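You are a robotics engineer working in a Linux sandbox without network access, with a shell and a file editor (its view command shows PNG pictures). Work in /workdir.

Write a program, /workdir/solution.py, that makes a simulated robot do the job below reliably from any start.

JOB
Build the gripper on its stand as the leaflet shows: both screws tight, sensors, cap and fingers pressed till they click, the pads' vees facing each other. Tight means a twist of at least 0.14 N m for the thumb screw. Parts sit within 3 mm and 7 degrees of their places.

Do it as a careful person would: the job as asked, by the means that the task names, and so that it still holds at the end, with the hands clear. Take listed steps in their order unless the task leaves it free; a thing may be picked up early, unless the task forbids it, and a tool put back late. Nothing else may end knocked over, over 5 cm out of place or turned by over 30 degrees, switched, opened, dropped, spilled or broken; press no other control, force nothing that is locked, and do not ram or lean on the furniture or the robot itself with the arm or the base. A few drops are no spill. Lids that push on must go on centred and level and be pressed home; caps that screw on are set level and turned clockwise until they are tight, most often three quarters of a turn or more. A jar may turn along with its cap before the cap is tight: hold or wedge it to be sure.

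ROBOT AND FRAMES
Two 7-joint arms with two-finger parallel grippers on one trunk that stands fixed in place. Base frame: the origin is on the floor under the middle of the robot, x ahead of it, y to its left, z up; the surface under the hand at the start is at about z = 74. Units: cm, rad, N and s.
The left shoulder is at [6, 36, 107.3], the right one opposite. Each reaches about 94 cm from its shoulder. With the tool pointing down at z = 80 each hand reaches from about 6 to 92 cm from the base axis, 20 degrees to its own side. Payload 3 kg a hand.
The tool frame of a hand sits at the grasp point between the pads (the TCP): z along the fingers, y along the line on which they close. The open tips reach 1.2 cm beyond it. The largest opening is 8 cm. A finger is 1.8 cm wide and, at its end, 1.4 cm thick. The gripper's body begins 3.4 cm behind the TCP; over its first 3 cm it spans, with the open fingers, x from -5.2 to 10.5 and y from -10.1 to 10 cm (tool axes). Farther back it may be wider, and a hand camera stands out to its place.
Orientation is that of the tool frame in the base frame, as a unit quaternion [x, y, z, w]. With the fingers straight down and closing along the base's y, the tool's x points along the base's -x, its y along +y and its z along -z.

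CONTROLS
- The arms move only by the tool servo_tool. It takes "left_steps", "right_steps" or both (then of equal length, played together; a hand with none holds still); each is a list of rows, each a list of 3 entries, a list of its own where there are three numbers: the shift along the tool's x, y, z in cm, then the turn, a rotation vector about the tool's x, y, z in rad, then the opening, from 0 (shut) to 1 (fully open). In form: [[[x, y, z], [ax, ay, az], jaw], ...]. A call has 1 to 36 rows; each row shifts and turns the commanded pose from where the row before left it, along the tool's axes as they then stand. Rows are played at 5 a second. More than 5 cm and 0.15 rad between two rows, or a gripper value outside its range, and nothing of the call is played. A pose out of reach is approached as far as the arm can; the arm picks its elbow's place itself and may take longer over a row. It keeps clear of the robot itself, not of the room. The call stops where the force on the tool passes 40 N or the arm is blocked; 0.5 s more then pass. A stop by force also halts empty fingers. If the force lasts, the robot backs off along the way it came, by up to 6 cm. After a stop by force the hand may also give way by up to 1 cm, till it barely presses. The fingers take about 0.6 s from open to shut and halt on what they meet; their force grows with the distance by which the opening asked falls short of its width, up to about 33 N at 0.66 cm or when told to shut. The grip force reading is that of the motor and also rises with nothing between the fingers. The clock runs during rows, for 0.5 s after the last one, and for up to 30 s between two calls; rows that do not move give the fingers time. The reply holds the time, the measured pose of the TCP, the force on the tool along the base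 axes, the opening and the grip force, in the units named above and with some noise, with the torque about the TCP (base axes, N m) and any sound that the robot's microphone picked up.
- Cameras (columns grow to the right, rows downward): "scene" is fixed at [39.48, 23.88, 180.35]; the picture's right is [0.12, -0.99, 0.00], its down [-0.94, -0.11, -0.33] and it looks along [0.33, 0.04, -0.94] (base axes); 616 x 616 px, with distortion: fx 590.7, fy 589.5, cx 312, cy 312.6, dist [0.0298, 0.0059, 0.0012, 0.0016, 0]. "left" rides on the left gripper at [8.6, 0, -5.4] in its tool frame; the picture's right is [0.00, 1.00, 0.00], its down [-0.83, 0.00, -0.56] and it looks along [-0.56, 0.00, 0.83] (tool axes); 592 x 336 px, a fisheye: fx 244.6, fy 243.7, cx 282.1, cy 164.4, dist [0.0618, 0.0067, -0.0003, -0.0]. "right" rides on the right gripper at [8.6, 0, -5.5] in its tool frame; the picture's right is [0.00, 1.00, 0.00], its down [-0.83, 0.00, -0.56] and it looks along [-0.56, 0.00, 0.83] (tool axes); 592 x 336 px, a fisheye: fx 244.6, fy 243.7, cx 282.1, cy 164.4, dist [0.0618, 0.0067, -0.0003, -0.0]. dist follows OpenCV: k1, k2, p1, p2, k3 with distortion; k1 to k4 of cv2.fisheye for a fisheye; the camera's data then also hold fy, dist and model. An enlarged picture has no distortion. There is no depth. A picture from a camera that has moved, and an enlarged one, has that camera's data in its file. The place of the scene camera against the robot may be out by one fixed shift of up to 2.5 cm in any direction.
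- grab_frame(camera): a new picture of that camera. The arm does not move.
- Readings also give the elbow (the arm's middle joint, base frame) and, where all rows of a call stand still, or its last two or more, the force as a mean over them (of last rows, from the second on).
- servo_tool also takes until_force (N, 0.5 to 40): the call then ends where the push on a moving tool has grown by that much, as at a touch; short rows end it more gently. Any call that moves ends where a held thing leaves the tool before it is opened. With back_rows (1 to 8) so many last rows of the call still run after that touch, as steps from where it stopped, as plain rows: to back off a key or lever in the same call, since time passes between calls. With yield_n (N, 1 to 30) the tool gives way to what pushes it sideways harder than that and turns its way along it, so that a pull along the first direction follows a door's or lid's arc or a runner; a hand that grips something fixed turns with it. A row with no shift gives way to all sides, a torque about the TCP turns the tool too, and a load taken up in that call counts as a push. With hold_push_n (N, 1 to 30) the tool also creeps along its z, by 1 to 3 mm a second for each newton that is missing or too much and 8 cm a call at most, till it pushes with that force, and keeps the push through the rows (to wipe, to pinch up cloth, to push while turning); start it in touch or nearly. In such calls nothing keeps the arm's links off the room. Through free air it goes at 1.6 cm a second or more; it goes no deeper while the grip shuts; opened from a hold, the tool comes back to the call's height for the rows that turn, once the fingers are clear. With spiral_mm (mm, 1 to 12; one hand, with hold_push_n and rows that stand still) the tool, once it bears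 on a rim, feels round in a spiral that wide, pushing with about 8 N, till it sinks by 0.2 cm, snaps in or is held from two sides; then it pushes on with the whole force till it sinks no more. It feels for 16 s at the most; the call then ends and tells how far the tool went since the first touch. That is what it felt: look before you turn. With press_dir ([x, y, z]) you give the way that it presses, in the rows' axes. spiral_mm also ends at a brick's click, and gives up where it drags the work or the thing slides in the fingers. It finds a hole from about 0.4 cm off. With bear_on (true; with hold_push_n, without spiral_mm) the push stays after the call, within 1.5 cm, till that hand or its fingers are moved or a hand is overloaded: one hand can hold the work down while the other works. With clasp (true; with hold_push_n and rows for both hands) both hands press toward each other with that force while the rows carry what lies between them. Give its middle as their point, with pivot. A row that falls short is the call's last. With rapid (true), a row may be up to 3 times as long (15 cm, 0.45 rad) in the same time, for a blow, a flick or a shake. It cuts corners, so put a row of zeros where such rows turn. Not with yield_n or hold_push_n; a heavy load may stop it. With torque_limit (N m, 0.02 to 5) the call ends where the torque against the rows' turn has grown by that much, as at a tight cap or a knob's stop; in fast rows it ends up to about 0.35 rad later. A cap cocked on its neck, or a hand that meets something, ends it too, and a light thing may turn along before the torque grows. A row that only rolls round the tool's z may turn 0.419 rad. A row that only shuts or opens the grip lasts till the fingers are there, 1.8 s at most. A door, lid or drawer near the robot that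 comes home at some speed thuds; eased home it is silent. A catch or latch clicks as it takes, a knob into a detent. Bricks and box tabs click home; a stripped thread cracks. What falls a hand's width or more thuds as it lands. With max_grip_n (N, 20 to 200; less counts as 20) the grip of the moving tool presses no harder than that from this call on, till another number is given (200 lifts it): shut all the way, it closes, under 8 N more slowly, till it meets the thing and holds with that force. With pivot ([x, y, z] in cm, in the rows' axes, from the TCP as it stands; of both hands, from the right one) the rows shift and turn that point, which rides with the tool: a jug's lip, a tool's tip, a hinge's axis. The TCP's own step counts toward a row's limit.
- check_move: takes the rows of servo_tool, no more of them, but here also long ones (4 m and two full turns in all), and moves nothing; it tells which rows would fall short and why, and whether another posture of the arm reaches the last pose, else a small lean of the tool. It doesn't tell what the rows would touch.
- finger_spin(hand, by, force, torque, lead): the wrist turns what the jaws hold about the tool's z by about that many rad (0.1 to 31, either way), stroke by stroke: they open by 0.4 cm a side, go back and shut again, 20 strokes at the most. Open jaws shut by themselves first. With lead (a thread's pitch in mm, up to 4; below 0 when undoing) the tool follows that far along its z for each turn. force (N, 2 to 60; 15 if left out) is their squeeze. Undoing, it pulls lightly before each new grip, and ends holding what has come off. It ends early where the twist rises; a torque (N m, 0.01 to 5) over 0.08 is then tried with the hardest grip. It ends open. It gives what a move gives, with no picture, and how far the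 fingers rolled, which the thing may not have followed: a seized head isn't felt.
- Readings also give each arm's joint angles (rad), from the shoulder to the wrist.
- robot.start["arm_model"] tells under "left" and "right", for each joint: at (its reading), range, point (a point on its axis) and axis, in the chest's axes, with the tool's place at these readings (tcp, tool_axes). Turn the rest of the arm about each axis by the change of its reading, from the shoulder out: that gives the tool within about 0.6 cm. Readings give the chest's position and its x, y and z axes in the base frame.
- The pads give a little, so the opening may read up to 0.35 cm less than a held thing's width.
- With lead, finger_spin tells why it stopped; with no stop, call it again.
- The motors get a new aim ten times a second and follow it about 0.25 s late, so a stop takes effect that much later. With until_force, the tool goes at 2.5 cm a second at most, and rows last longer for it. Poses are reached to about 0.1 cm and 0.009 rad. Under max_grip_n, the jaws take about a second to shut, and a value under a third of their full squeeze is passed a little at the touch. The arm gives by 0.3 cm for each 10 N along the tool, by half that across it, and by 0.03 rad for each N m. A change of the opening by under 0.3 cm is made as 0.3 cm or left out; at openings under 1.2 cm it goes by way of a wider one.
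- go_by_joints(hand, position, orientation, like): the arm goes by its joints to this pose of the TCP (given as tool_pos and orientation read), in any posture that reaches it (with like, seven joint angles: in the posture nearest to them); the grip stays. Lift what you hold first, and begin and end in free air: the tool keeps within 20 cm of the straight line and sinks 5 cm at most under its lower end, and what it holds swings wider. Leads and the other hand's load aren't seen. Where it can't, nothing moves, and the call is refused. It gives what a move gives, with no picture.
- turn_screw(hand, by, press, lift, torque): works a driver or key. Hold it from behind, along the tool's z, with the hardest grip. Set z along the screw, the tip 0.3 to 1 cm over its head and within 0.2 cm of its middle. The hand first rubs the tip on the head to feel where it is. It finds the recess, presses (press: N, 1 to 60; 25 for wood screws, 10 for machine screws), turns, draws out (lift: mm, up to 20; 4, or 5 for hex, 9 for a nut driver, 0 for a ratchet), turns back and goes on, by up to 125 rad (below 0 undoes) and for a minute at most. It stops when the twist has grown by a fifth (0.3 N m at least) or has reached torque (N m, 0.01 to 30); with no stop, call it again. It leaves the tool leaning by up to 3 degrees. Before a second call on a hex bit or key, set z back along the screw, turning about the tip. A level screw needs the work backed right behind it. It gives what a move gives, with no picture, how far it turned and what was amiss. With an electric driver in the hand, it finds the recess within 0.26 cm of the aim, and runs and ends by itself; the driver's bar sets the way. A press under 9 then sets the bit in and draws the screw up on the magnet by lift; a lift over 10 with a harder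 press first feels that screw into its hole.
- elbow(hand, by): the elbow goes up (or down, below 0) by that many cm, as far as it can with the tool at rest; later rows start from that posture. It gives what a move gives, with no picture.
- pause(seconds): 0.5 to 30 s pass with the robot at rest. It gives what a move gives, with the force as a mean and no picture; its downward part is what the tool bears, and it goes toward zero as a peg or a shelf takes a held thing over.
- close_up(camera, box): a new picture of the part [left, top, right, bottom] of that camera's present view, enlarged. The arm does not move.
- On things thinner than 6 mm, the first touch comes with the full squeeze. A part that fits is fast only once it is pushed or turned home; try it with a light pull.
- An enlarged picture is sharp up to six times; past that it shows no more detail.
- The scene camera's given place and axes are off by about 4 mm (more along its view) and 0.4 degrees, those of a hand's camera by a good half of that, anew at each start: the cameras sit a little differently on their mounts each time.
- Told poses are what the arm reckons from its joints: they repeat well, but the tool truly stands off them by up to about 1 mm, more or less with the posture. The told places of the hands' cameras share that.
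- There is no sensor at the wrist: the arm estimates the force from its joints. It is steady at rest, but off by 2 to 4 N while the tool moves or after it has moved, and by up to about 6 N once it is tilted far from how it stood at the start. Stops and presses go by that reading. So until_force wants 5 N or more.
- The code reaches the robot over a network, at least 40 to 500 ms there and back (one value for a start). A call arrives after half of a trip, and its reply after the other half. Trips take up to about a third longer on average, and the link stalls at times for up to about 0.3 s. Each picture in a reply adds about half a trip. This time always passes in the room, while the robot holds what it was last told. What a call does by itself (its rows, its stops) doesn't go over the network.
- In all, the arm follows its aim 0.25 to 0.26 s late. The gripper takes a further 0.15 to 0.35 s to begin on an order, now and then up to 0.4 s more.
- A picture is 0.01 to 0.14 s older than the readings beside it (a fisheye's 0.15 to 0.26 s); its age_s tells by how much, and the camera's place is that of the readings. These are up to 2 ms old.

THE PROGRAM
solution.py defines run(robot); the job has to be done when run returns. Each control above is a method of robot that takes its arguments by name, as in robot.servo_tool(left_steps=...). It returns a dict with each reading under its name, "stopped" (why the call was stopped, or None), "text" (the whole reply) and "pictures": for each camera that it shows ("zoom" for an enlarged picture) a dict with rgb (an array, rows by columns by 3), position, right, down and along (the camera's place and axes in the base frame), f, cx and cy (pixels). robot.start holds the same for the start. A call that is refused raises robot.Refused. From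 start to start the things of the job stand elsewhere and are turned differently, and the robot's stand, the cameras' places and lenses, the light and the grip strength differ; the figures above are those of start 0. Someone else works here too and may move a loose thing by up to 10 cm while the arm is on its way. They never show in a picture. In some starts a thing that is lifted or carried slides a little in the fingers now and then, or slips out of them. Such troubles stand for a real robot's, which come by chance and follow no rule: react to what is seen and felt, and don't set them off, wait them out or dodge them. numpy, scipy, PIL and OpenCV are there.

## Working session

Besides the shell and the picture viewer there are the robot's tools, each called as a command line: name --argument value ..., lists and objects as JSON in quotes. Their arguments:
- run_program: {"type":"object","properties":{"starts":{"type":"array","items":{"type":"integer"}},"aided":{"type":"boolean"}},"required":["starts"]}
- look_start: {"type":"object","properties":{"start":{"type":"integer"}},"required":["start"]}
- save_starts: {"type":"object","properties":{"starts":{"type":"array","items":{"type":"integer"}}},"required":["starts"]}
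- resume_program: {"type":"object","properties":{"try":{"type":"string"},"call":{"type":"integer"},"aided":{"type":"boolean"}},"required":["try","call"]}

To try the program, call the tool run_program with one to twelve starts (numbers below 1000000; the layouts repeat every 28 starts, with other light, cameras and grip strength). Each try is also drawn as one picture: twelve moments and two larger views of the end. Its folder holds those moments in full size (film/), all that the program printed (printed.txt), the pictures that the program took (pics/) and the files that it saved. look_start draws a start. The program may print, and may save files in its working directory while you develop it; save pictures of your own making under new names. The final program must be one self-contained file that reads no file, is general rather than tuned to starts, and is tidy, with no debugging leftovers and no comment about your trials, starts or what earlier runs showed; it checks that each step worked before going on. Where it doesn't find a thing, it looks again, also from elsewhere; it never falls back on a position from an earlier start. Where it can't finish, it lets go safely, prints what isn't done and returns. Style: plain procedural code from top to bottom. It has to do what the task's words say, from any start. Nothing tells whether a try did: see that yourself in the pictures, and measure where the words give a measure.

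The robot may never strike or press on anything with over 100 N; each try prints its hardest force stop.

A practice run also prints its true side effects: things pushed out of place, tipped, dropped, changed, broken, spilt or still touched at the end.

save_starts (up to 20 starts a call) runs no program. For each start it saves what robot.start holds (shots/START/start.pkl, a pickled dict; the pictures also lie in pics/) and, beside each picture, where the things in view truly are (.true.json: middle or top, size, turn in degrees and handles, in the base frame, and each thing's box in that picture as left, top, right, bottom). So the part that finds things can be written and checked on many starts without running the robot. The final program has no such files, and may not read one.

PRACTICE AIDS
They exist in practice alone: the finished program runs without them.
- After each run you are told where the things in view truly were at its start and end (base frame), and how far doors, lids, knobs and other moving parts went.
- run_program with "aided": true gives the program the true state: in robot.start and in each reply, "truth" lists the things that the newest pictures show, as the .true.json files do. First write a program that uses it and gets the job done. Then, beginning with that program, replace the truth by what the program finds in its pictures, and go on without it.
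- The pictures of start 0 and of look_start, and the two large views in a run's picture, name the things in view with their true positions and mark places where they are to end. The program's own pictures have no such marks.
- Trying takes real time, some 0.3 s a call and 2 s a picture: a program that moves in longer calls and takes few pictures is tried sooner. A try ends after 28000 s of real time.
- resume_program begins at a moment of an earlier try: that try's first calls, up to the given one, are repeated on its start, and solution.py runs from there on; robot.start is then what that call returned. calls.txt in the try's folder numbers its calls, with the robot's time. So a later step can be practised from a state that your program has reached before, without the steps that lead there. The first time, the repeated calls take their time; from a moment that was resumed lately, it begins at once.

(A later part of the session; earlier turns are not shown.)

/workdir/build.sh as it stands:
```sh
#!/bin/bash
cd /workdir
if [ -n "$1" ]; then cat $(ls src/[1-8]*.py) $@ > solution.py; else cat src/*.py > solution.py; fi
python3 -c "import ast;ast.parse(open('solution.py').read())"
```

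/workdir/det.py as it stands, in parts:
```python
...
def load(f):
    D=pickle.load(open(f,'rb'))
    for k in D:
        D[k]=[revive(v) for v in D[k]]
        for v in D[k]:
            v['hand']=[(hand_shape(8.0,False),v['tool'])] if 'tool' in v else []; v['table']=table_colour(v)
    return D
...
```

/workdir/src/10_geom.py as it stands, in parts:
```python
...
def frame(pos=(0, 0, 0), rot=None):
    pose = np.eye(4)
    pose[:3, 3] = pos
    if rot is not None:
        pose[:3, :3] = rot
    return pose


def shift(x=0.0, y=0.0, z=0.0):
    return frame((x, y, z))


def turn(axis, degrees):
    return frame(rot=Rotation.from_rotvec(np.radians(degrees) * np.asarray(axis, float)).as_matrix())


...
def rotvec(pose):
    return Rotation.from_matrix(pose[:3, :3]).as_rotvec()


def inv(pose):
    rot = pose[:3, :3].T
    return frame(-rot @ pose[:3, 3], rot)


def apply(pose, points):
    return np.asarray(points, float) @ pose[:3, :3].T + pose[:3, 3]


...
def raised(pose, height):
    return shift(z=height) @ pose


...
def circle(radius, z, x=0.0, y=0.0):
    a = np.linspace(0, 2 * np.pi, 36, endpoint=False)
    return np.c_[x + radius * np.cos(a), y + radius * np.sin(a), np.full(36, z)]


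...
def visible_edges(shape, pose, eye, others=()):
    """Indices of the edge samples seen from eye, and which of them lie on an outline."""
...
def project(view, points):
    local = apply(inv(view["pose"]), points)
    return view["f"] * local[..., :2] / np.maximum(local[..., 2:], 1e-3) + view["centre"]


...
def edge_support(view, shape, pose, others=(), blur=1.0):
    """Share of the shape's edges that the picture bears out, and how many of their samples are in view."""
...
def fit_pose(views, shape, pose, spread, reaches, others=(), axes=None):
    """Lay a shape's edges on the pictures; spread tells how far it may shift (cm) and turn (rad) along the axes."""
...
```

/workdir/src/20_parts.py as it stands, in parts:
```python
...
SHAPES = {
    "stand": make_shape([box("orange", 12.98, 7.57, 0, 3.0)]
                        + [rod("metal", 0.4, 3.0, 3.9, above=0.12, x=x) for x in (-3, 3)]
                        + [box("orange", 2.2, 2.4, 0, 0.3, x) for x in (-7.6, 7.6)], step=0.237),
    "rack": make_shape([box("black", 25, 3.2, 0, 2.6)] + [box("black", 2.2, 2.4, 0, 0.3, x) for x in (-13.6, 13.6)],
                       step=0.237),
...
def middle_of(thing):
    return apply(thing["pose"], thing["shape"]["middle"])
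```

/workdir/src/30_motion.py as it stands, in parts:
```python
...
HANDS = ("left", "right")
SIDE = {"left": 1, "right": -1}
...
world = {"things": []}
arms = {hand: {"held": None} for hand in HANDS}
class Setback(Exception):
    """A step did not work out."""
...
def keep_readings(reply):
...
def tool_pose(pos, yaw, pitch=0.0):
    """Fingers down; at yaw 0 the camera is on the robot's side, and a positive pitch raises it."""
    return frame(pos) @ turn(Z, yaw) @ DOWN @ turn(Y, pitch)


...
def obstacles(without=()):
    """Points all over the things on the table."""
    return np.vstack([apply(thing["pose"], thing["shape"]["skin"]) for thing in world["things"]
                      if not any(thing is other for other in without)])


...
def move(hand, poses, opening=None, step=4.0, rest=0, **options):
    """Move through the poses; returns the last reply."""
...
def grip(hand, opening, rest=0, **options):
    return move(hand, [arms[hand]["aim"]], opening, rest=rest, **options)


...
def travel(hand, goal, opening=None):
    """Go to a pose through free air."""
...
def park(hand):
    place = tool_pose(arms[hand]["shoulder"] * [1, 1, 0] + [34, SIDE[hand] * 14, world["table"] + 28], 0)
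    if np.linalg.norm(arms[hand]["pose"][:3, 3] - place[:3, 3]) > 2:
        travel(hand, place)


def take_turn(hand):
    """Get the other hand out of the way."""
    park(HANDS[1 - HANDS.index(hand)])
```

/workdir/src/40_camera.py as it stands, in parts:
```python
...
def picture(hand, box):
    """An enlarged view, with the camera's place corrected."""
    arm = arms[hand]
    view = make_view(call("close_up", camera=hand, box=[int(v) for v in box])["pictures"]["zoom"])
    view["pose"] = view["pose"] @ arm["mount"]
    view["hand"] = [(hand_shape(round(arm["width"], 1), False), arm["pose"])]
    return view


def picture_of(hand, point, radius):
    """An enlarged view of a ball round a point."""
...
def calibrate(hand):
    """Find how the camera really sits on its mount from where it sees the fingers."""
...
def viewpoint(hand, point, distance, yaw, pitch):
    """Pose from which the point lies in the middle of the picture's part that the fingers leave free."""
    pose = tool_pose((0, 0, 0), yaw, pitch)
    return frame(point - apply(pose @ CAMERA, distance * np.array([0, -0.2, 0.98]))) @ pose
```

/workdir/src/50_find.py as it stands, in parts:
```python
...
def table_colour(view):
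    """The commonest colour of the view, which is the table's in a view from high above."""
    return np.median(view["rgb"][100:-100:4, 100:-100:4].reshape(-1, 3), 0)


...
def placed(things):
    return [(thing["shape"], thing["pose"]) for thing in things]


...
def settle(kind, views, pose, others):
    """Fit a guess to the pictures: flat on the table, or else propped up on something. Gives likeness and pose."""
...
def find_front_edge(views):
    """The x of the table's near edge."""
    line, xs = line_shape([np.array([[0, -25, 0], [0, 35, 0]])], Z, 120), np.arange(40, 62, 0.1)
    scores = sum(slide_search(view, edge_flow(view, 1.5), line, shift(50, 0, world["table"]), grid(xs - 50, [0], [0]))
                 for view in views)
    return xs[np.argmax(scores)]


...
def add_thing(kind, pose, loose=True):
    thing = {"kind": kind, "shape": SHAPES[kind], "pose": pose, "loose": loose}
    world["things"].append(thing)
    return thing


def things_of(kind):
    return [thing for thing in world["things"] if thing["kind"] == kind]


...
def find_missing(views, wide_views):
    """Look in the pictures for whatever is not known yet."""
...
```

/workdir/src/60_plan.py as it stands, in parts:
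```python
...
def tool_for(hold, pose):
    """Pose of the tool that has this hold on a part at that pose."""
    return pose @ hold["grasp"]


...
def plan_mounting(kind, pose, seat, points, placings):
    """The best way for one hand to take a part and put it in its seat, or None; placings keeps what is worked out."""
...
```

```bash
cd /workdir && cat off.py pl.py pl.sh det.py det.sh ex_common.py ex.py; ls runs | tail -5
```

```text
import glob,pickle,json,sys,time
exec(''.join(open(f).read() for f in sorted(glob.glob('src/[1-8]*.py'))))
from PIL import Image
world['table']=74.
for h,a in arms.items(): a['shoulder']=np.array([6,36*SIDE[h],107.3])
np.set_printoptions(precision=2,suppress=True,linewidth=170)
def draw(view,items,scale=1,others=()):
    im=np.ascontiguousarray(view['rgb'].clip(0,255).astype(np.uint8))
    if scale!=1: im=cv2.resize(im,None,fx=scale,fy=scale,interpolation=cv2.INTER_CUBIC)
    for shape,pose in items:
        idx,o=visible_edges(shape,pose,view['pose'][:3,3],[i for i in items if i[1] is not pose]+list(others))
        for p,oo in zip(project(view,apply(pose,shape['edges'][idx,:3])),o):
            p=(p+.5)*scale-.5
            if abs(p).max()<5000: cv2.circle(im,(int(p[0]*16),int(p[1]*16)),12,(0,255,255) if oo else (255,0,255),-1,cv2.LINE_AA,4)
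    return im
def tile(ims,cols,s,out='pics/m0.png'):
    W=Image.new('RGB',(s*cols,s*((len(ims)+cols-1)//cols)))
    for i,im in enumerate(ims):
        W.paste(Image.fromarray(im.clip(0,255).astype(np.uint8)).resize((s,s),Image.LANCZOS),(s*(i%cols),s*(i//cols)))
    W.save(out)
def revive(v):
    v=dict(v); v['rgb']=v['rgb'].astype(np.float32); v['tone']=cv2.GaussianBlur(np.sqrt(v['rgb']+4)*16,(0,0),0.9); v.setdefault('hand',[]); return v
def truth(n): return json.load(open('shots/%d/pics/000_scene.true.json'%n))['things']
from off import *
def seats(S):
    H=S@shift(z=3)
    if H[1,0]>0: H=H@turn(Z,180)
    L=[('housing',H),('piston',H@shift(z=1)),('bush',H@shift(z=2.4)),('wedge',H@shift(z=3.4))]
    J=[H@turn(Z,a)@shift(-2.85,0,3.4) for a in(0,180)]
    L+=[('jaw',j) for j in J]+[('cover',H@shift(z=4.8))]+[('screw',H@shift(s*4.2,s*2.05,4.1)) for s in(-1,1)]+[('cap',H@shift(z=4.9))]
    return L+[('sensor',H@shift(s*4.2,-s*2.05,3.28)) for s in(-1,1)]+[('finger',j@shift(z=2.05)) for j in J]+[('pad',j@shift(z=6.65)) for j in J]
if __name__=='__main__':
  for n in map(int,sys.argv[1:]):
    world['things']=[]; t0=time.time()
    for k,P in pickle.load(open('runs/014_start%d/things.pkl'%n,'rb')): add_thing(k,P,k in HOLDS)
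    S=things_of('stand')[0]['pose']; line='%d %s'%(n,S[:2,3].round())
    for kind,seat in seats(S):
        C=[t for t in things_of(kind) if t['loose']]
        if not C: continue
        R=[(plan_mounting(kind,t['pose'],seat,obstacles([t]),{}),t) for t in C]
        p,t=min(R,key=lambda r:r[0]['cost'] if r[0] else 99)
        if p: line+=' %s:%s%d/%.1f'%(kind[:3],p['hand'][0],p['hold']['angle'],p['cost'])
        else:
            k=possible_picks(kind,t['pose'],obstacles([t])); line+=' %s:MOVE(%s)'%(kind[:3].upper(),'%s%.1f'%(k[0]['hand'][0],k[0]['cost']) if k else 'NONE')
        t['pose']=seat; t['loose']=False
    print(line,'%.0fs'%(time.time()-t0))
export OMP_NUM_THREADS=1 OPENBLAS_NUM_THREADS=1
python3 pl.py 31 41 29 38 39 > /tmp/a & python3 pl.py 44 52 45 50 55 > /tmp/b; wait; cat /tmp/a /tmp/b | sed 's/0\././g'
from off import *
def load(f):
    D=pickle.load(open(f,'rb'))
    for k in D:
        D[k]=[revive(v) for v in D[k]]
        for v in D[k]:
            v['hand']=[(hand_shape(8.0,False),v['tool'])] if 'tool' in v else []; v['table']=table_colour(v)
    return D
if __name__=='__main__':
  for n in map(int,sys.argv[1:]):
    D=load('runs/014_start%d/D.pkl'%n); V=D['survey']; T=truth(n%28); t0=time.time()
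    fe=find_front_edge(V); world['things']=[]; world['area']=((fe+1,-55),(94,66))
    find_missing(V,D['wide']); things=world['things']; P=things_of('leaflet')[0]['pose']
    line='leaf %s %.0f n=%d'%(P[:2,3].round(),heading(P[:3,0]),len(things))
    for t in T:
        e=min([np.linalg.norm(middle_of(q)-t['centre']) for q in things if q['kind'] in t['name']],default=99)
        if e>.45: line+=' %s ERR %.1f'%(t['name'],e)
    print(n,'%.0fs'%(time.time()-t0),line)
    pickle.dump([(t['kind'],t['pose']) for t in things],open('runs/014_start%d/things.pkl'%n,'wb'))
export OMP_NUM_THREADS=1 OPENBLAS_NUM_THREADS=1
python3 det.py 31 41 29 38 39 > /tmp/a & python3 det.py 44 52 45 50 55 > /tmp/b; wait; cat /tmp/a /tmp/b | sed 's/0\././g'


import pickle,time
def begin(robot):
    world['robot']=robot; keep_readings(robot.start); world['table']=74.0
    for h,a in arms.items():
        a['aim']=a['pose']; a['opening']=8 if a['width']>7 else 0; a['mount']=np.eye(4)
        a['shoulder']=np.array([6,36*SIDE[h],107.3])
STD=('t:','left_tool','left_ori','left_ft','left_wr','left_gr','left_joint ','left_elb','right_tool','right_ori','right_ft','right_wr','right_gr','right_joint ','right_elb','chest','left joints','right joints')
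def extra(r): return [l.replace('the force on the tool changed by as much as was asked','FORCE').split('; the commanded')[0] for l in r['text'].split('\n') if not l.startswith(STD) and 'mean force' not in l]
def say(tag,h,r):
    a=arms[h]
    print(tag,np.round(a['pose'][:3,3],2),'F',a['force'],'w',a['width'],r.get(h+'_gripper_force'),extra(r))
def truth():
    return call('grab_frame',camera='scene')['truth']
def tru(name):
    print('   TRUTH',[(t['centre'],t['yaw'],t['tilt']) for t in truth() if name in t['name']])
def run(robot):
    begin(robot); D={'survey':[],'wide':[]}
    world['things']=[{'shape':SHAPES['stand'],'pose':shift(72,25,74)@turn(Z,-90)}]
    for h in HANDS:
        arms[h]['lens']=robot.start['pictures'][h]; park(h)
    for h in HANDS:
        travel(h,tool_pose([58,SIDE[h]*18,112],0,-8),8)
        print(h,round(calibrate(h),2),np.round(arms[h]['mount'][:3,3],2))
        D['wide'].append(picture(h,(114,0,450,336)))
        for y in (12,30,48) if h=='left' else(-6,-24,-42):
            travel(h,viewpoint(h,np.array([70,y,74.]),42,-SIDE[h]*135,22),8)
            D['survey'].append(picture(h,(170,0,395,225)))
        park(h)
    for k in D:
        for v in D[k]: v['tool']=v['hand'][0][1]; del v['hand'],v['tone']; v['rgb']=v['rgb'].astype(np.uint8)
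    pickle.dump(D,open('D.pkl','wb'))
014_start44
014_start45
014_start50
014_start52
014_start55
```

View /workdir/start0/pics/000_scene.png

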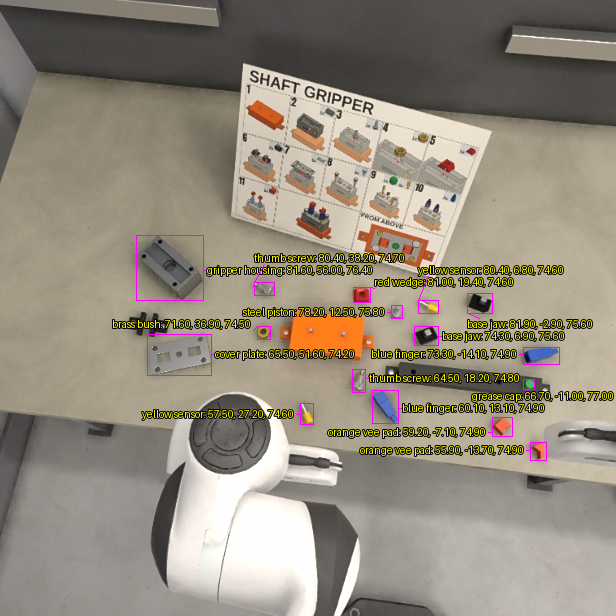

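```bash
cd /workdir && bash pl.sh; python3 - <<'E'
import pickle,numpy as np
s=pickle.load(open('shots/0/start.pkl','rb'))
print(s.keys()); print({k:(v if k!='rgb' else v.shape) for k,v in s['pictures']['left'].items()})
print(s['arm_model']['left'] if isinstance(s['arm_model'],dict) else s['arm_model'])
E
```

```text
31 [72. 1.] hou:l0/.5 pis:l0/.9 bus:l0/1.0 wed:l0/1.1 jaw:l0/.6 jaw:r0/.3 cov:l0/.6 SCR:MOVE(l3.2) SCR:MOVE(r1.6) cap:r0/2.0 SEN:MOVE(r.1) SEN:MOVE(NONE) fin:l73/6.1 FIN:MOVE(r1.4) pad:l0/1.6 pad:r-7/1.1 4s
41 [72. -5.] hou:l0/.2 pis:r7/2.1 bus:l0/1.1 wed:l0/1.0 jaw:r0/.2 jaw:r0/.2 cov:l0/.6 scr:r60/5.2 SCR:MOVE(r.5) cap:r0/1.6 sen:l83/6.7 sen:r83/6.4 FIN:MOVE(r.4) FIN:MOVE(l.6) pad:r0/.2 pad:l0/.7 3s
29 [77. 15.] hou:l0/.2 pis:l0/.9 bus:l0/1.4 WED:MOVE(l2.1) jaw:l0/.2 jaw:l0/.7 COV:MOVE(NONE) scr:l80/5.6 cap:l33/6.1 sen:l70/6.4 SEN:MOVE(r.0) FIN:MOVE(l3.5) FIN:MOVE(r.7) pad:l0/.2 pad:l0/.3 2s
38 [77.  5.] hou:l0/.2 pis:l0/1.0 bus:l0/1.5 WED:MOVE(l3.6) jaw:l0/.9 jaw:r0/.6 cov:l-14/2.6 scr:l60/4.9 scr:r80/5.9 cap:r-7/2.7 sen:l76/6.5 SEN:MOVE(r.0) fin:l73/6.4 FIN:MOVE(r.2) pad:l0/.2 pad:l0/.3 3s
39 [72.  5.] hou:l0/.2 pis:l0/1.0 bus:l0/1.4 wed:l0/1.3 jaw:r0/.4 jaw:r0/.2 cov:l0/.7 scr:r66/5.1 scr:l73/5.9 cap:r0/1.6 SEN:MOVE(l.0) sen:r76/6.7 fin:l79/7.9 FIN:MOVE(r3.2) pad:r0/.4 pad:r0/.7 3s
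44 [77. -.] hou:l0/.9 pis:l0/1.2 bus:l0/1.2 wed:l0/1.7 jaw:l0/.2 JAW:MOVE(NONE) cov:l0/1.0 SCR:MOVE(r3.9) SCR:MOVE(r3.8) cap:r0/1.8 SEN:MOVE(r.4) sen:r80/6.9 fin:r79/6.6 FIN:MOVE(r.0) pad:r-7/1.1 pad:r0/.2 4s
52 [72. 25.] hou:l0/.2 pis:l0/1.1 bus:l0/1.4 WED:MOVE(NONE) cov:l0/.6 SCR:MOVE(l1.2) SCR:MOVE(l.2) cap:l0/1.6 sen:l83/6.8 sen:r83/6.4 fin:l73/6.1 FIN:MOVE(l.0) pad:l0/.3 PAD:MOVE(r.9) 4s
45 [77. 15.] hou:l0/.2 pis:l0/1.1 bus:l-7/2.8 wed:l0/1.1 jaw:l0/.2 JAW:MOVE(r.4) cov:l0/.9 scr:r66/6.2 SCR:MOVE(NONE) cap:l22/5.0 sen:l76/6.4 sen:l83/6.4 FIN:MOVE(NONE) FIN:MOVE(r.4) pad:l0/.4 PAD:MOVE(l4.3) 4s
50 [72. -5.] hou:l0/.2 pis:r0/1.0 bus:l0/1.0 wed:l0/1.2 jaw:r0/.2 jaw:l0/.3 cov:l0/1.1 scr:l60/5.3 scr:r80/5.5 cap:r0/1.6 SEN:MOVE(NONE) SEN:MOVE(NONE) FIN:MOVE(r.0) FIN:MOVE(NONE) pad:r0/.3 pad:r7/1.0 5s
55 [72. -5.] hou:l0/.2 pis:l0/1.0 bus:r0/1.2 wed:l0/1.0 jaw:r0/.3 jaw:r0/.6 cov:l0/1.0 scr:r60/5.3 SCR:MOVE(NONE) cap:r0/1.6 sen:l76/6.6 SEN:MOVE(NONE) fin:l79/6.2 FIN:MOVE(r1.7) pad:r0/.3 pad:r-7/1.2 4s
dict_keys(['stopped', 'text', 't', 'left_tool_pos', 'left_orientation', 'left_ft_force', 'left_wrist_torque', 'left_gripper_width', 'left_gripper_force', 'left_joint angles', 'left_elbow', 'right_tool_pos', 'right_orientation', 'right_ft_force', 'right_wrist_torque', 'right_gripper_width', 'right_gripper_force', 'right_joint angles', 'right_elbow', 'chest position', 'chest axes', 'pictures', 'arm_model'])
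{'position': array([ 37.15,  31.51, 106.15]), 'right': array([6.e-04, 1.e+00, 7.e-04]), 'down': array([ 0.8266, -0.0009,  0.5627]), 'along': array([ 5.627e-01,  2.000e-04, -8.266e-01]), 'f': 244.6, 'cx': 282.1, 'cy': 164.4, 'fy': 243.7, 'dist': array([ 0.0618,  0.0067, -0.0003, -0.    ]), 'model': 'fisheye', 'age_s': 0.238, 'rgb': (336, 592, 3)}
{'at': [0.02496, -0.36669, 0.08796, 2.6337, 0.04119, 0.87301, 0.08116], 'range': [[-2.86234, 2.86234], [-1.72788, 1.72788], [-2.86234, 2.86234], [0.10472, 3.03687], [-2.86234, 2.86234], [-0.57596, 3.12414], [-3.64774, 2.07694]], 'point': [[6.0, 36.0, 0.0], [6.0, 36.0, 0.0], [-5.33, 36.28, 29.5], [2.33, 35.37, 32.45], [36.92, 32.23, 14.11], [36.92, 32.23, 14.11], [45.7, 31.52, 3.42]], 'axis': [[0.0, 0.0, -1.0], [0.0249, 0.9997, 0.0], [0.3584, -0.0089, -0.9335], [0.1068, 0.9938, 0.0315], [-0.7642, 0.0618, 0.642], [0.0805, 0.9968, -0.0001], [-0.0007, 0.0001, 1.0]], 'slides': [False, False, False, False, False, False, False], 'tcp': [45.71, 31.52, -6.58], 'tool_axes': [[-1.0, -0.0006, -0.0007], [-0.0006, 1.0, -0.0001], [0.0007, -0.0001, -1.0]]}
```

```bash
cd /workdir && cat > src/70_work.py <<'E'


# ------------------------------------------------------------------ taking a part and putting it in


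def others_than(thing):
    return placed([other for other in world["things"] if other is not thing and other is not arms[world["busy"]]["held"]])


def look_at(hand, thing):
    """Refit a loose thing from where the hand is; tells whether it is still there."""
    view = picture_of(hand, middle_of(thing), thing["shape"]["radius"] + 1.5)
    score, pose = settle(thing["kind"], [view], thing["pose"], others_than(thing))
    dbg("look", thing["kind"], score, apply(pose, thing["shape"]["middle"]) - middle_of(thing))  #dbg
    show(view, [(thing["shape"], pose)])  #dbg
    if score > 0.3:
        thing["pose"] = pose
    return score > 0.3


def held_pose(hand):
    return arms[hand]["pose"] @ arms[hand]["in_hand"]


def tool_at(hand, pose):
    """Where the tool is when what it holds is at this pose."""
    return pose @ inv(arms[hand]["in_hand"])


def lag(hand):
    """The shift that makes up for how the hand stands off its aim."""
    return frame(arms[hand]["aim"][:3, 3] - arms[hand]["pose"][:3, 3])


def take(thing, plan):
    """Grasp a part as planned and lift it."""
    hand, hold = plan["hand"], plan["hold"]
    arm = arms[hand]
    take_turn(hand)
    thing["pose"] = plan["pose"]
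    travel(hand, tool_for(hold, thing["pose"]) @ shift(z=-4.5), max(plan["opening"], 4))
    if not look_at(hand, thing):
        raise Setback("the %s is not where it was" % thing["kind"])
    tool = tool_for(hold, thing["pose"])
    move(hand, [lag(hand) @ tool @ shift(z=-2.5)], plan["opening"], rest=3)
    reply = move(hand, [lag(hand) @ tool], step=1, rest=1, until_force=8)
    dbg("at part", apply(inv(tool), arm["pose"][:3, 3]), reply["stopped"])  #dbg
    grip(hand, 0)
    dbg("width", arm["width"], hold["width"])  #dbg
    if abs(arm["width"] - hold["width"] + 0.08) > 0.25:
        raise Setback("the %s is not in the fingers as it should be" % thing["kind"])
    pinch = inv(arm["pose"]) @ thing["pose"] @ hold["pinch"]
    squared = frame(pinch[:3, 3] * [1, 0, 1]) @ turn(Y, np.degrees(rotvec(pinch)[1]))
    arm["held"], arm["in_hand"] = thing, squared @ inv(hold["pinch"])
    move(hand, [raised(arm["aim"], 3)])


IN_HAND = (0.15, 0.03, 0.05, 0.01, 0.06, 0.01)


def sight(hand, host):
    """From one picture, refit the held part in the fingers and the thing that it goes into."""
    arm = arms[hand]
    thing = arm["held"]
    view = picture_of(hand, held_pose(hand)[:3, 3] - Z, max(thing["shape"]["radius"] + 2, 5))
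    pose = fit_pose([view], thing["shape"], held_pose(hand), IN_HAND, (16, 10, 6, 4, 3), others_than(thing),
                    arm["pose"][:3, :3])
    dbg("in hand", apply(inv(arm["pose"]), pose[:3, 3]) - arm["in_hand"][:3, 3], np.degrees(rotvec(inv(arm["pose"]) @ pose @ inv(arm["in_hand"]))), edge_support(view, thing["shape"], pose, view["hand"]))  #dbg
    arm["in_hand"] = inv(arm["pose"]) @ pose
    hiding = others_than(host) + [(thing["shape"], pose)]
    seen = fit_pose([view], host["shape"], host["pose"], (0.2, 0.2, 0.02, 0.002, 0.002, 0.02), (14, 8, 5, 3, 3), hiding)
    dbg("host", seen[:3, 3] - host["pose"][:3, 3], np.degrees(rotvec(inv(host["pose"]) @ seen)), edge_support(view, host["shape"], seen, view["hand"] + hiding))  #dbg
    show(view, [(thing["shape"], pose), (host["shape"], seen)], hiding[:-1])  #dbg
    host["pose"] = seen


def put_in(hand, host, seat):
    """Lower the held part into its seat (given in the frame of its host) and let go."""
    arm = arms[hand]
    thing = arm["held"]
    kind = thing["kind"]
    entry, let_go = ENTRY[kind], LET_GO.get(kind, 0)

    def aim(height):
        return tool_at(hand, raised(host["pose"] @ seat, height))

    def height():
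        return held_pose(hand)[2, 3] - (host["pose"] @ seat)[2, 3]

    travel(hand, aim(entry + 0.8))
    sight(hand, host)
    offset = lag(hand)
    move(hand, [offset @ aim(entry + 0.4)], rest=1)
    dbg("entry", held_pose(hand)[:3, 3] - (host["pose"] @ seat)[:3, 3], "lag", offset[:3, 3])  #dbg
    tru(kind, host["kind"])  #dbg
    reply = move(hand, [lag(hand) @ aim(let_go - 0.2 * (not let_go))], step=0.4, rest=1, until_force=7)
    dbg("down", held_pose(hand)[:3, 3] - (host["pose"] @ seat)[:3, 3], arm["force"], extra(reply))  #dbg
    if height() > let_go + 0.3:
        reply = move(hand, [arm["aim"]], rest=3, hold_push_n=8, spiral_mm=4, press_dir=(-arm["pose"][2, :3]).tolist())
        dbg("spiral", held_pose(hand)[:3, 3] - (host["pose"] @ seat)[:3, 3], arm["force"], extra(reply))  #dbg
    if height() > let_go + 0.3:
        raise Setback("the %s does not go in" % kind)
    reply = grip(hand, arm["width"] + 0.9, rest=2)
    arm["held"] = None
    thing.update(pose=host["pose"] @ seat, loose=False)
    move(hand, [raised(arm["aim"], entry + 2)])
    tru(kind, host["kind"])  #dbg
E
python3 - <<'E'
import re
s=open('/workdir/src/30_motion.py').read()
s=s.replace('''    park(HANDS[1 - HANDS.index(hand)])
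''','''    park(HANDS[1 - HANDS.index(hand)])
    world["busy"] = hand
''')
open('/workdir/src/30_motion.py','w').write(s)
s=open('/workdir/src/40_camera.py').read()
s=s.replace('''arm["pose"])]
    return view
''','''arm["pose"])]
    view["table"] = arm.get("table")
    return view
''')
open('/workdir/src/40_camera.py','w').write(s)
E
cat > ex_common.py <<'E'


import pickle,time,os
np.set_printoptions(precision=2,suppress=True,linewidth=200)
STD=('t:','left_tool','left_ori','left_ft','left_wr','left_gr','left_joint ','left_elb','right_tool','right_ori','right_ft','right_wr','right_gr','right_joint ','right_elb','chest','left joints','right joints')
def extra(r): return [l.replace('the force on the tool changed by as much as was asked','FORCE').split('; the commanded')[0] for l in r['text'].split('\n') if not l.startswith(STD) and 'mean force' not in l]
def fmt(a):
    if isinstance(a,(float,np.floating)): return '%.2f'%a
    if isinstance(a,tuple): return '('+' '.join(map(fmt,a))+')'
    return str(a)
def dbg(*a): print('  '+' '.join(map(fmt,a)))
def tru(*names):
    if 'truth' not in world['robot'].start: return
    T=call('grab_frame',camera='scene')['truth']
    print('     TRUTH',[(t['name'].split()[-1],t['centre'],t.get('yaw'),t.get('tilt')) for t in T if any(n in t['name'] for n in names)])
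NSHOW=[0]
def show(view,items,others=()):
    im=np.ascontiguousarray(view['rgb'].clip(0,255).astype(np.uint8))
    for shape,pose in items:
        idx,o=visible_edges(shape,pose,view['pose'][:3,3],[i for i in items if i[1] is not pose]+list(others)+view['hand'])
        for p,oo in zip(project(view,apply(pose,shape['edges'][idx,:3])),o):
            if abs(p).max()<5000: cv2.circle(im,(int(p[0]*16),int(p[1]*16)),14,(0,255,255) if oo else (255,0,255),-1,cv2.LINE_AA,4)
    NSHOW[0]+=1; cv2.imwrite('v%03d.jpg'%NSHOW[0],im[...,::-1])
def begin(robot):
    world['robot']=robot; keep_readings(robot.start); world['table']=74.0
    for h,a in arms.items():
        a['aim']=a['pose']; a['opening']=a['width']; a['mount']=np.eye(4); a['lens']=robot.start.get('pictures',{}).get(h)
        a['shoulder']=np.array([6,36*SIDE[h],107.3])
def dump(tag):
    T=world['things']
    pickle.dump({'things':[(t['kind'],t['pose'],t['loose']) for t in T],'area':world.get('area'),'arms':{h:{k:a[k] for k in('aim','opening','mount','table','lens') if k in a} for h,a in arms.items()}},open('state_%s.pkl'%tag,'wb'))
    print('STATE',tag,'call',NCALL[0])
def load(path):
    S=pickle.load(open(path,'rb'))
    for k,p,l in S['things']: add_thing(k,p,l)
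    world['area']=S['area']
    for h in arms: arms[h].update(S['arms'][h])
NCALL=[0]; _call=call
def call(name,**a):
    NCALL[0]+=1
    return _call(name,**a)
def survey():
    world['things']=[{'shape':SHAPES['stand'],'pose':shift(72,25,74)@turn(Z,-90)}]; wide=[]; V=[]
    for h in HANDS: park(h)
    for h in HANDS:
        travel(h,tool_pose([58,SIDE[h]*18,112],0,-8),8)
        dbg(h,calibrate(h),arms[h]['mount'][:3,3])
        wide.append(picture(h,(114,0,450,336)))
        for y in (12,30,48) if h=='left' else(-6,-24,-42):
            travel(h,viewpoint(h,np.array([70,y,74.]),42,-SIDE[h]*135,22),8)
            V.append(picture(h,(170,0,395,225))); V[-1]['table']=table_colour(V[-1])
        arms[h]['table']=np.median([v['table'] for v in V[-3:]],0)
        park(h)
    world['things']=[]; world['area']=((find_front_edge(V)+1,-55),(94,66)); find_missing(V,wide)
E
cat > ex.py <<'E'
def mount(kind,host,seat):
    C=[t for t in things_of(kind) if t['loose']]
    R=[(plan_mounting(kind,t['pose'],host['pose']@seat,obstacles([t]),{}),t) for t in C]
    p,t=min(R,key=lambda r:r[0]['cost'] if r[0] else 99)
    if not p: print('NO PLAN',kind); return
    print(kind,p['hand'],p['hold']['angle'])
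    take(t,p); put_in(p['hand'],host,inv(host['pose'])@p['goal'])
    return t
def run(robot):
    begin(robot); print(os.path.exists('/workdir/runs'))
    survey(); dump('survey')
    H=mount('housing',things_of('stand')[0],shift(z=3))
    if H['pose'][1,0]>0: H['pose']=H['pose']@turn(Z,180)
    P=mount('piston',H,shift(z=1))
    mount('bush',H,shift(z=2.4))
    mount('wedge',H,shift(z=3.4))
    for a in(0,180): mount('jaw',H,turn(Z,a)@shift(-2.85,0,3.4))
    dump('jaws')
    mount('cover',H,shift(z=4.8))
    dump('cover')
E
cat > last.sh <<'E'
#!/bin/bash
# last.sh [dir-pattern] [first] [count] [cols] [size]
d=$(ls -d /workdir/runs/*${1}* | tail -1); echo $d
python3 - "$d" ${2:-0} ${3:-20} ${4:-5} ${5:-330} <<'P'
import sys,glob
from PIL import Image,ImageDraw
d,first,n,cols,s=sys.argv[1],*map(int,sys.argv[2:])
F=sorted(glob.glob(d+'/v*.jpg')); F=F[first:][:n]
if F:
    W=Image.new('RGB',(s*cols,s*((len(F)+cols-1)//cols)))
    for i,f in enumerate(F):
        im=Image.open(f).resize((s,s),Image.LANCZOS); ImageDraw.Draw(im).text((3,3),f[-7:-4],fill=(255,255,0)); W.paste(im,(s*(i%cols),s*(i//cols)))
    W.save('/workdir/pics/m0.png')
P
E
./build.sh ex_common.py ex.py
```

```text
(no output)
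```

run_program --starts '[39]' --aided true

```text
start 39: the program crashed; ended at 84 s after 37 calls; force stops 0; side effects: none; picture: runs/015_start39/film.png
truly, at the start (base frame, cm): gripper housing middle [71.9, 21.6, 76.4], turned -100.0 degrees; steel piston middle [74.8, 30.6, 75.8], turned -144.0 degrees; brass bush middle [62.9, 35.7, 74.5], turned -25.0 degrees; red wedge middle [63.2, 23.4, 74.6], turned 170.0 degrees; base jaw middle [58.8, 13.9, 75.6], turned 42.0 degrees; orange vee pad middle [77.4, -22.0, 74.9], turned 72.0 degrees; base jaw middle [76.4, -5.7, 75.6], turned 71.0 degrees; orange vee pad middle [61.4, -33.7, 74.9], turned 71.0 degrees; cover plate middle [81.9, 42.2, 74.2], turned -87.0 degrees; blue finger middle [61.4, -4.1, 74.9], turned -51.0 degrees; blue finger middle [71.7, -11.9, 74.9], turned -155.0 degrees; thumb screw middle [58.9, 3.1, 74.7], turned 113.0 degrees; yellow sensor middle [60.1, -11.2, 74.6], turned 101.0 degrees; thumb screw middle [77.5, -34.8, 74.7], turned -158.0 degrees; yellow sensor middle [70.5, -27.9, 74.6], turned -153.0 degrees; grease cap middle [66.7, -31.0, 77.0], turned -90.0 degrees
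truly, at the end (base frame, cm): gripper housing middle [71.5, 21.7, 76.4], turned -99.0 degrees; steel piston middle [74.8, 30.6, 75.8], turned -144.0 degrees; brass bush middle [62.9, 35.7, 74.5], turned -25.0 degrees; red wedge middle [63.2, 23.4, 74.6], turned 170.0 degrees; base jaw middle [58.8, 13.9, 75.6], turned 42.0 degrees; orange vee pad middle [77.4, -22.0, 74.9], turned 72.0 degrees; base jaw middle [76.4, -5.7, 75.6], turned 71.0 degrees; orange vee pad middle [61.4, -33.7, 74.9], turned 71.0 degrees; cover plate middle [81.9, 42.2, 74.2], turned -87.0 degrees; blue finger middle [61.4, -4.1, 74.9], turned -51.0 degrees; blue finger middle [71.7, -11.9, 74.9], turned -155.0 degrees; thumb screw middle [58.9, 3.1, 74.7], turned 113.0 degrees; yellow sensor middle [60.1, -11.2, 74.6], turned 101.0 degrees; thumb screw middle [77.5, -34.8, 74.7], turned -158.0 degrees; yellow sensor middle [70.5, -27.9, 74.6], turned -153.0 degrees; grease cap middle [66.7, -31.0, 77.0], turned -90.0 degrees
True
  left 0.72 [ 0.23 -0.03 -0.11]
  right 0.71 [ 0.    0.3  -0.06]
STATE survey call 30
housing left 0
  look housing 0.81 [-0.12  0.24  0.04]
  at part [-0.01  0.04 -0.09] None
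  width 5.60 5.60
Traceback (most recent call last):
  File "solution.py", line 1202, in run
    H=mount('housing',things_of('stand')[0],shift(z=3))
  File "solution.py", line 1197, in mount
    take(t,p); put_in(p['hand'],host,inv(host['pose'])@p['goal'])
               ~~~~~~^^^^^^^^^^^^^^^^^^^^^^^^^^^^^^^^^^^^^^^^^^^^
  File "solution.py", line 1119, in put_in
    travel(hand, aim(entry + 0.8))
    ~~~~~~^^^^^^^^^^^^^^^^^^^^^^^^
  File "solution.py", line 577, in travel
    raise Setback("the %s hand did not get through (%s)" % (hand, reply["stopped"]))
<run_path>.Setback: the left hand did not get through (stopped in row 4 (left hand): the held thing left the tool; the commanded pose is now the measured one)
```

run_program --starts '[11]' --aided true

```text
start 11: the program crashed; ended at 108 s after 51 calls; force stops 0; side effects: none; picture: runs/016_start11/film.png
truly, at the start (base frame, cm): gripper housing middle [71.9, 21.6, 76.4], turned -100.0 degrees; steel piston middle [74.8, 30.6, 75.8], turned -144.0 degrees; brass bush middle [62.9, 35.7, 74.5], turned -25.0 degrees; red wedge middle [63.2, 23.4, 74.6], turned 170.0 degrees; base jaw middle [58.8, 13.9, 75.6], turned 42.0 degrees; orange vee pad middle [77.4, -22.0, 74.9], turned 72.0 degrees; base jaw middle [76.4, -5.7, 75.6], turned 71.0 degrees; orange vee pad middle [61.4, -33.7, 74.9], turned 71.0 degrees; cover plate middle [81.9, 42.2, 74.2], turned -87.0 degrees; blue finger middle [61.4, -4.1, 74.9], turned -51.0 degrees; blue finger middle [71.7, -11.9, 74.9], turned -155.0 degrees; thumb screw middle [58.9, 3.1, 74.7], turned 113.0 degrees; yellow sensor middle [60.1, -11.2, 74.6], turned 101.0 degrees; thumb screw middle [77.5, -34.8, 74.7], turned -158.0 degrees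; yellow sensor middle [70.5, -27.9, 74.6], turned -153.0 degrees; grease cap middle [66.7, -31.0, 77.0], turned -90.0 degrees
truly, at the end (base frame, cm): gripper housing middle [72.0, 5.0, 79.4], turned 90.0 degrees; steel piston middle [73.2, 17.7, 75.8], turned -146.0 degrees; brass bush middle [62.9, 35.7, 74.5], turned -25.0 degrees; red wedge middle [63.2, 23.4, 74.6], turned 170.0 degrees; base jaw middle [58.8, 13.9, 75.6], turned 42.0 degrees; orange vee pad middle [77.4, -22.0, 74.9], turned 72.0 degrees; base jaw middle [76.4, -5.7, 75.6], turned 71.0 degrees; orange vee pad middle [61.4, -33.7, 74.9], turned 71.0 degrees; cover plate middle [81.9, 42.2, 74.2], turned -87.0 degrees; blue finger middle [61.4, -4.1, 74.9], turned -51.0 degrees; blue finger middle [71.7, -11.9, 74.9], turned -155.0 degrees; thumb screw middle [58.9, 3.1, 74.7], turned 113.0 degrees; yellow sensor middle [60.1, -11.2, 74.6], turned 101.0 degrees; thumb screw middle [77.5, -34.8, 74.7], turned -158.0 degrees; yellow sensor middle [70.5, -27.9, 74.6], turned -153.0 degrees; grease cap middle [66.7, -31.0, 77.0], turned -90.0 degrees
True
  left 0.78 [ 0.18  0.45 -0.08]
  right 0.71 [-0.14  0.18 -0.14]
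STATE survey call 30
housing left 0
  look housing 0.80 [0.   0.11 0.03]
  at part [ 0.    0.02 -0.06] None
  width 5.60 5.60
  in hand [-0.04  0.06 -0.01] [-0.01  0.24 -0.2 ] (0.85 453.05)
  host [ 0.06  0.09 -0.  ] [-0.    0.01  0.  ] (0.82 95.87)
  entry [ 0.05 -0.04  1.3 ] lag [-0.15 -0.14  0.02]
     TRUTH [('housing', [72.0, 4.9, 80.6], 90.0, 1)]
  down [ 0.03 -0.04  0.11] [ 2.  -0.9 -2.7] ['stopped in row 5 (left hand): FORCE']
     TRUTH [('housing', [72.0, 5.0, 79.4], 90.0, 0)]
piston left 0
  look piston 0.62 [ 0.14  0.12 -0.01]
  at part [0.02 0.01 0.03] None
  width 0.90 1.00
Traceback (most recent call last):
  File "solution.py", line 1204, in run
    P=mount('piston',H,shift(z=1))
  File "solution.py", line 1197, in mount
    take(t,p); put_in(p['hand'],host,inv(host['pose'])@p['goal'])
               ~~~~~~^^^^^^^^^^^^^^^^^^^^^^^^^^^^^^^^^^^^^^^^^^^^
  File "solution.py", line 1119, in put_in
    travel(hand, aim(entry + 0.8))
    ~~~~~~^^^^^^^^^^^^^^^^^^^^^^^^
  File "solution.py", line 577, in travel
    raise Setback("the %s hand did not get through (%s)" % (hand, reply["stopped"]))
<run_path>.Setback: the left hand did not get through (stopped in row 9 (left hand): the held thing left the tool; the commanded pose is now the measured one)
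```

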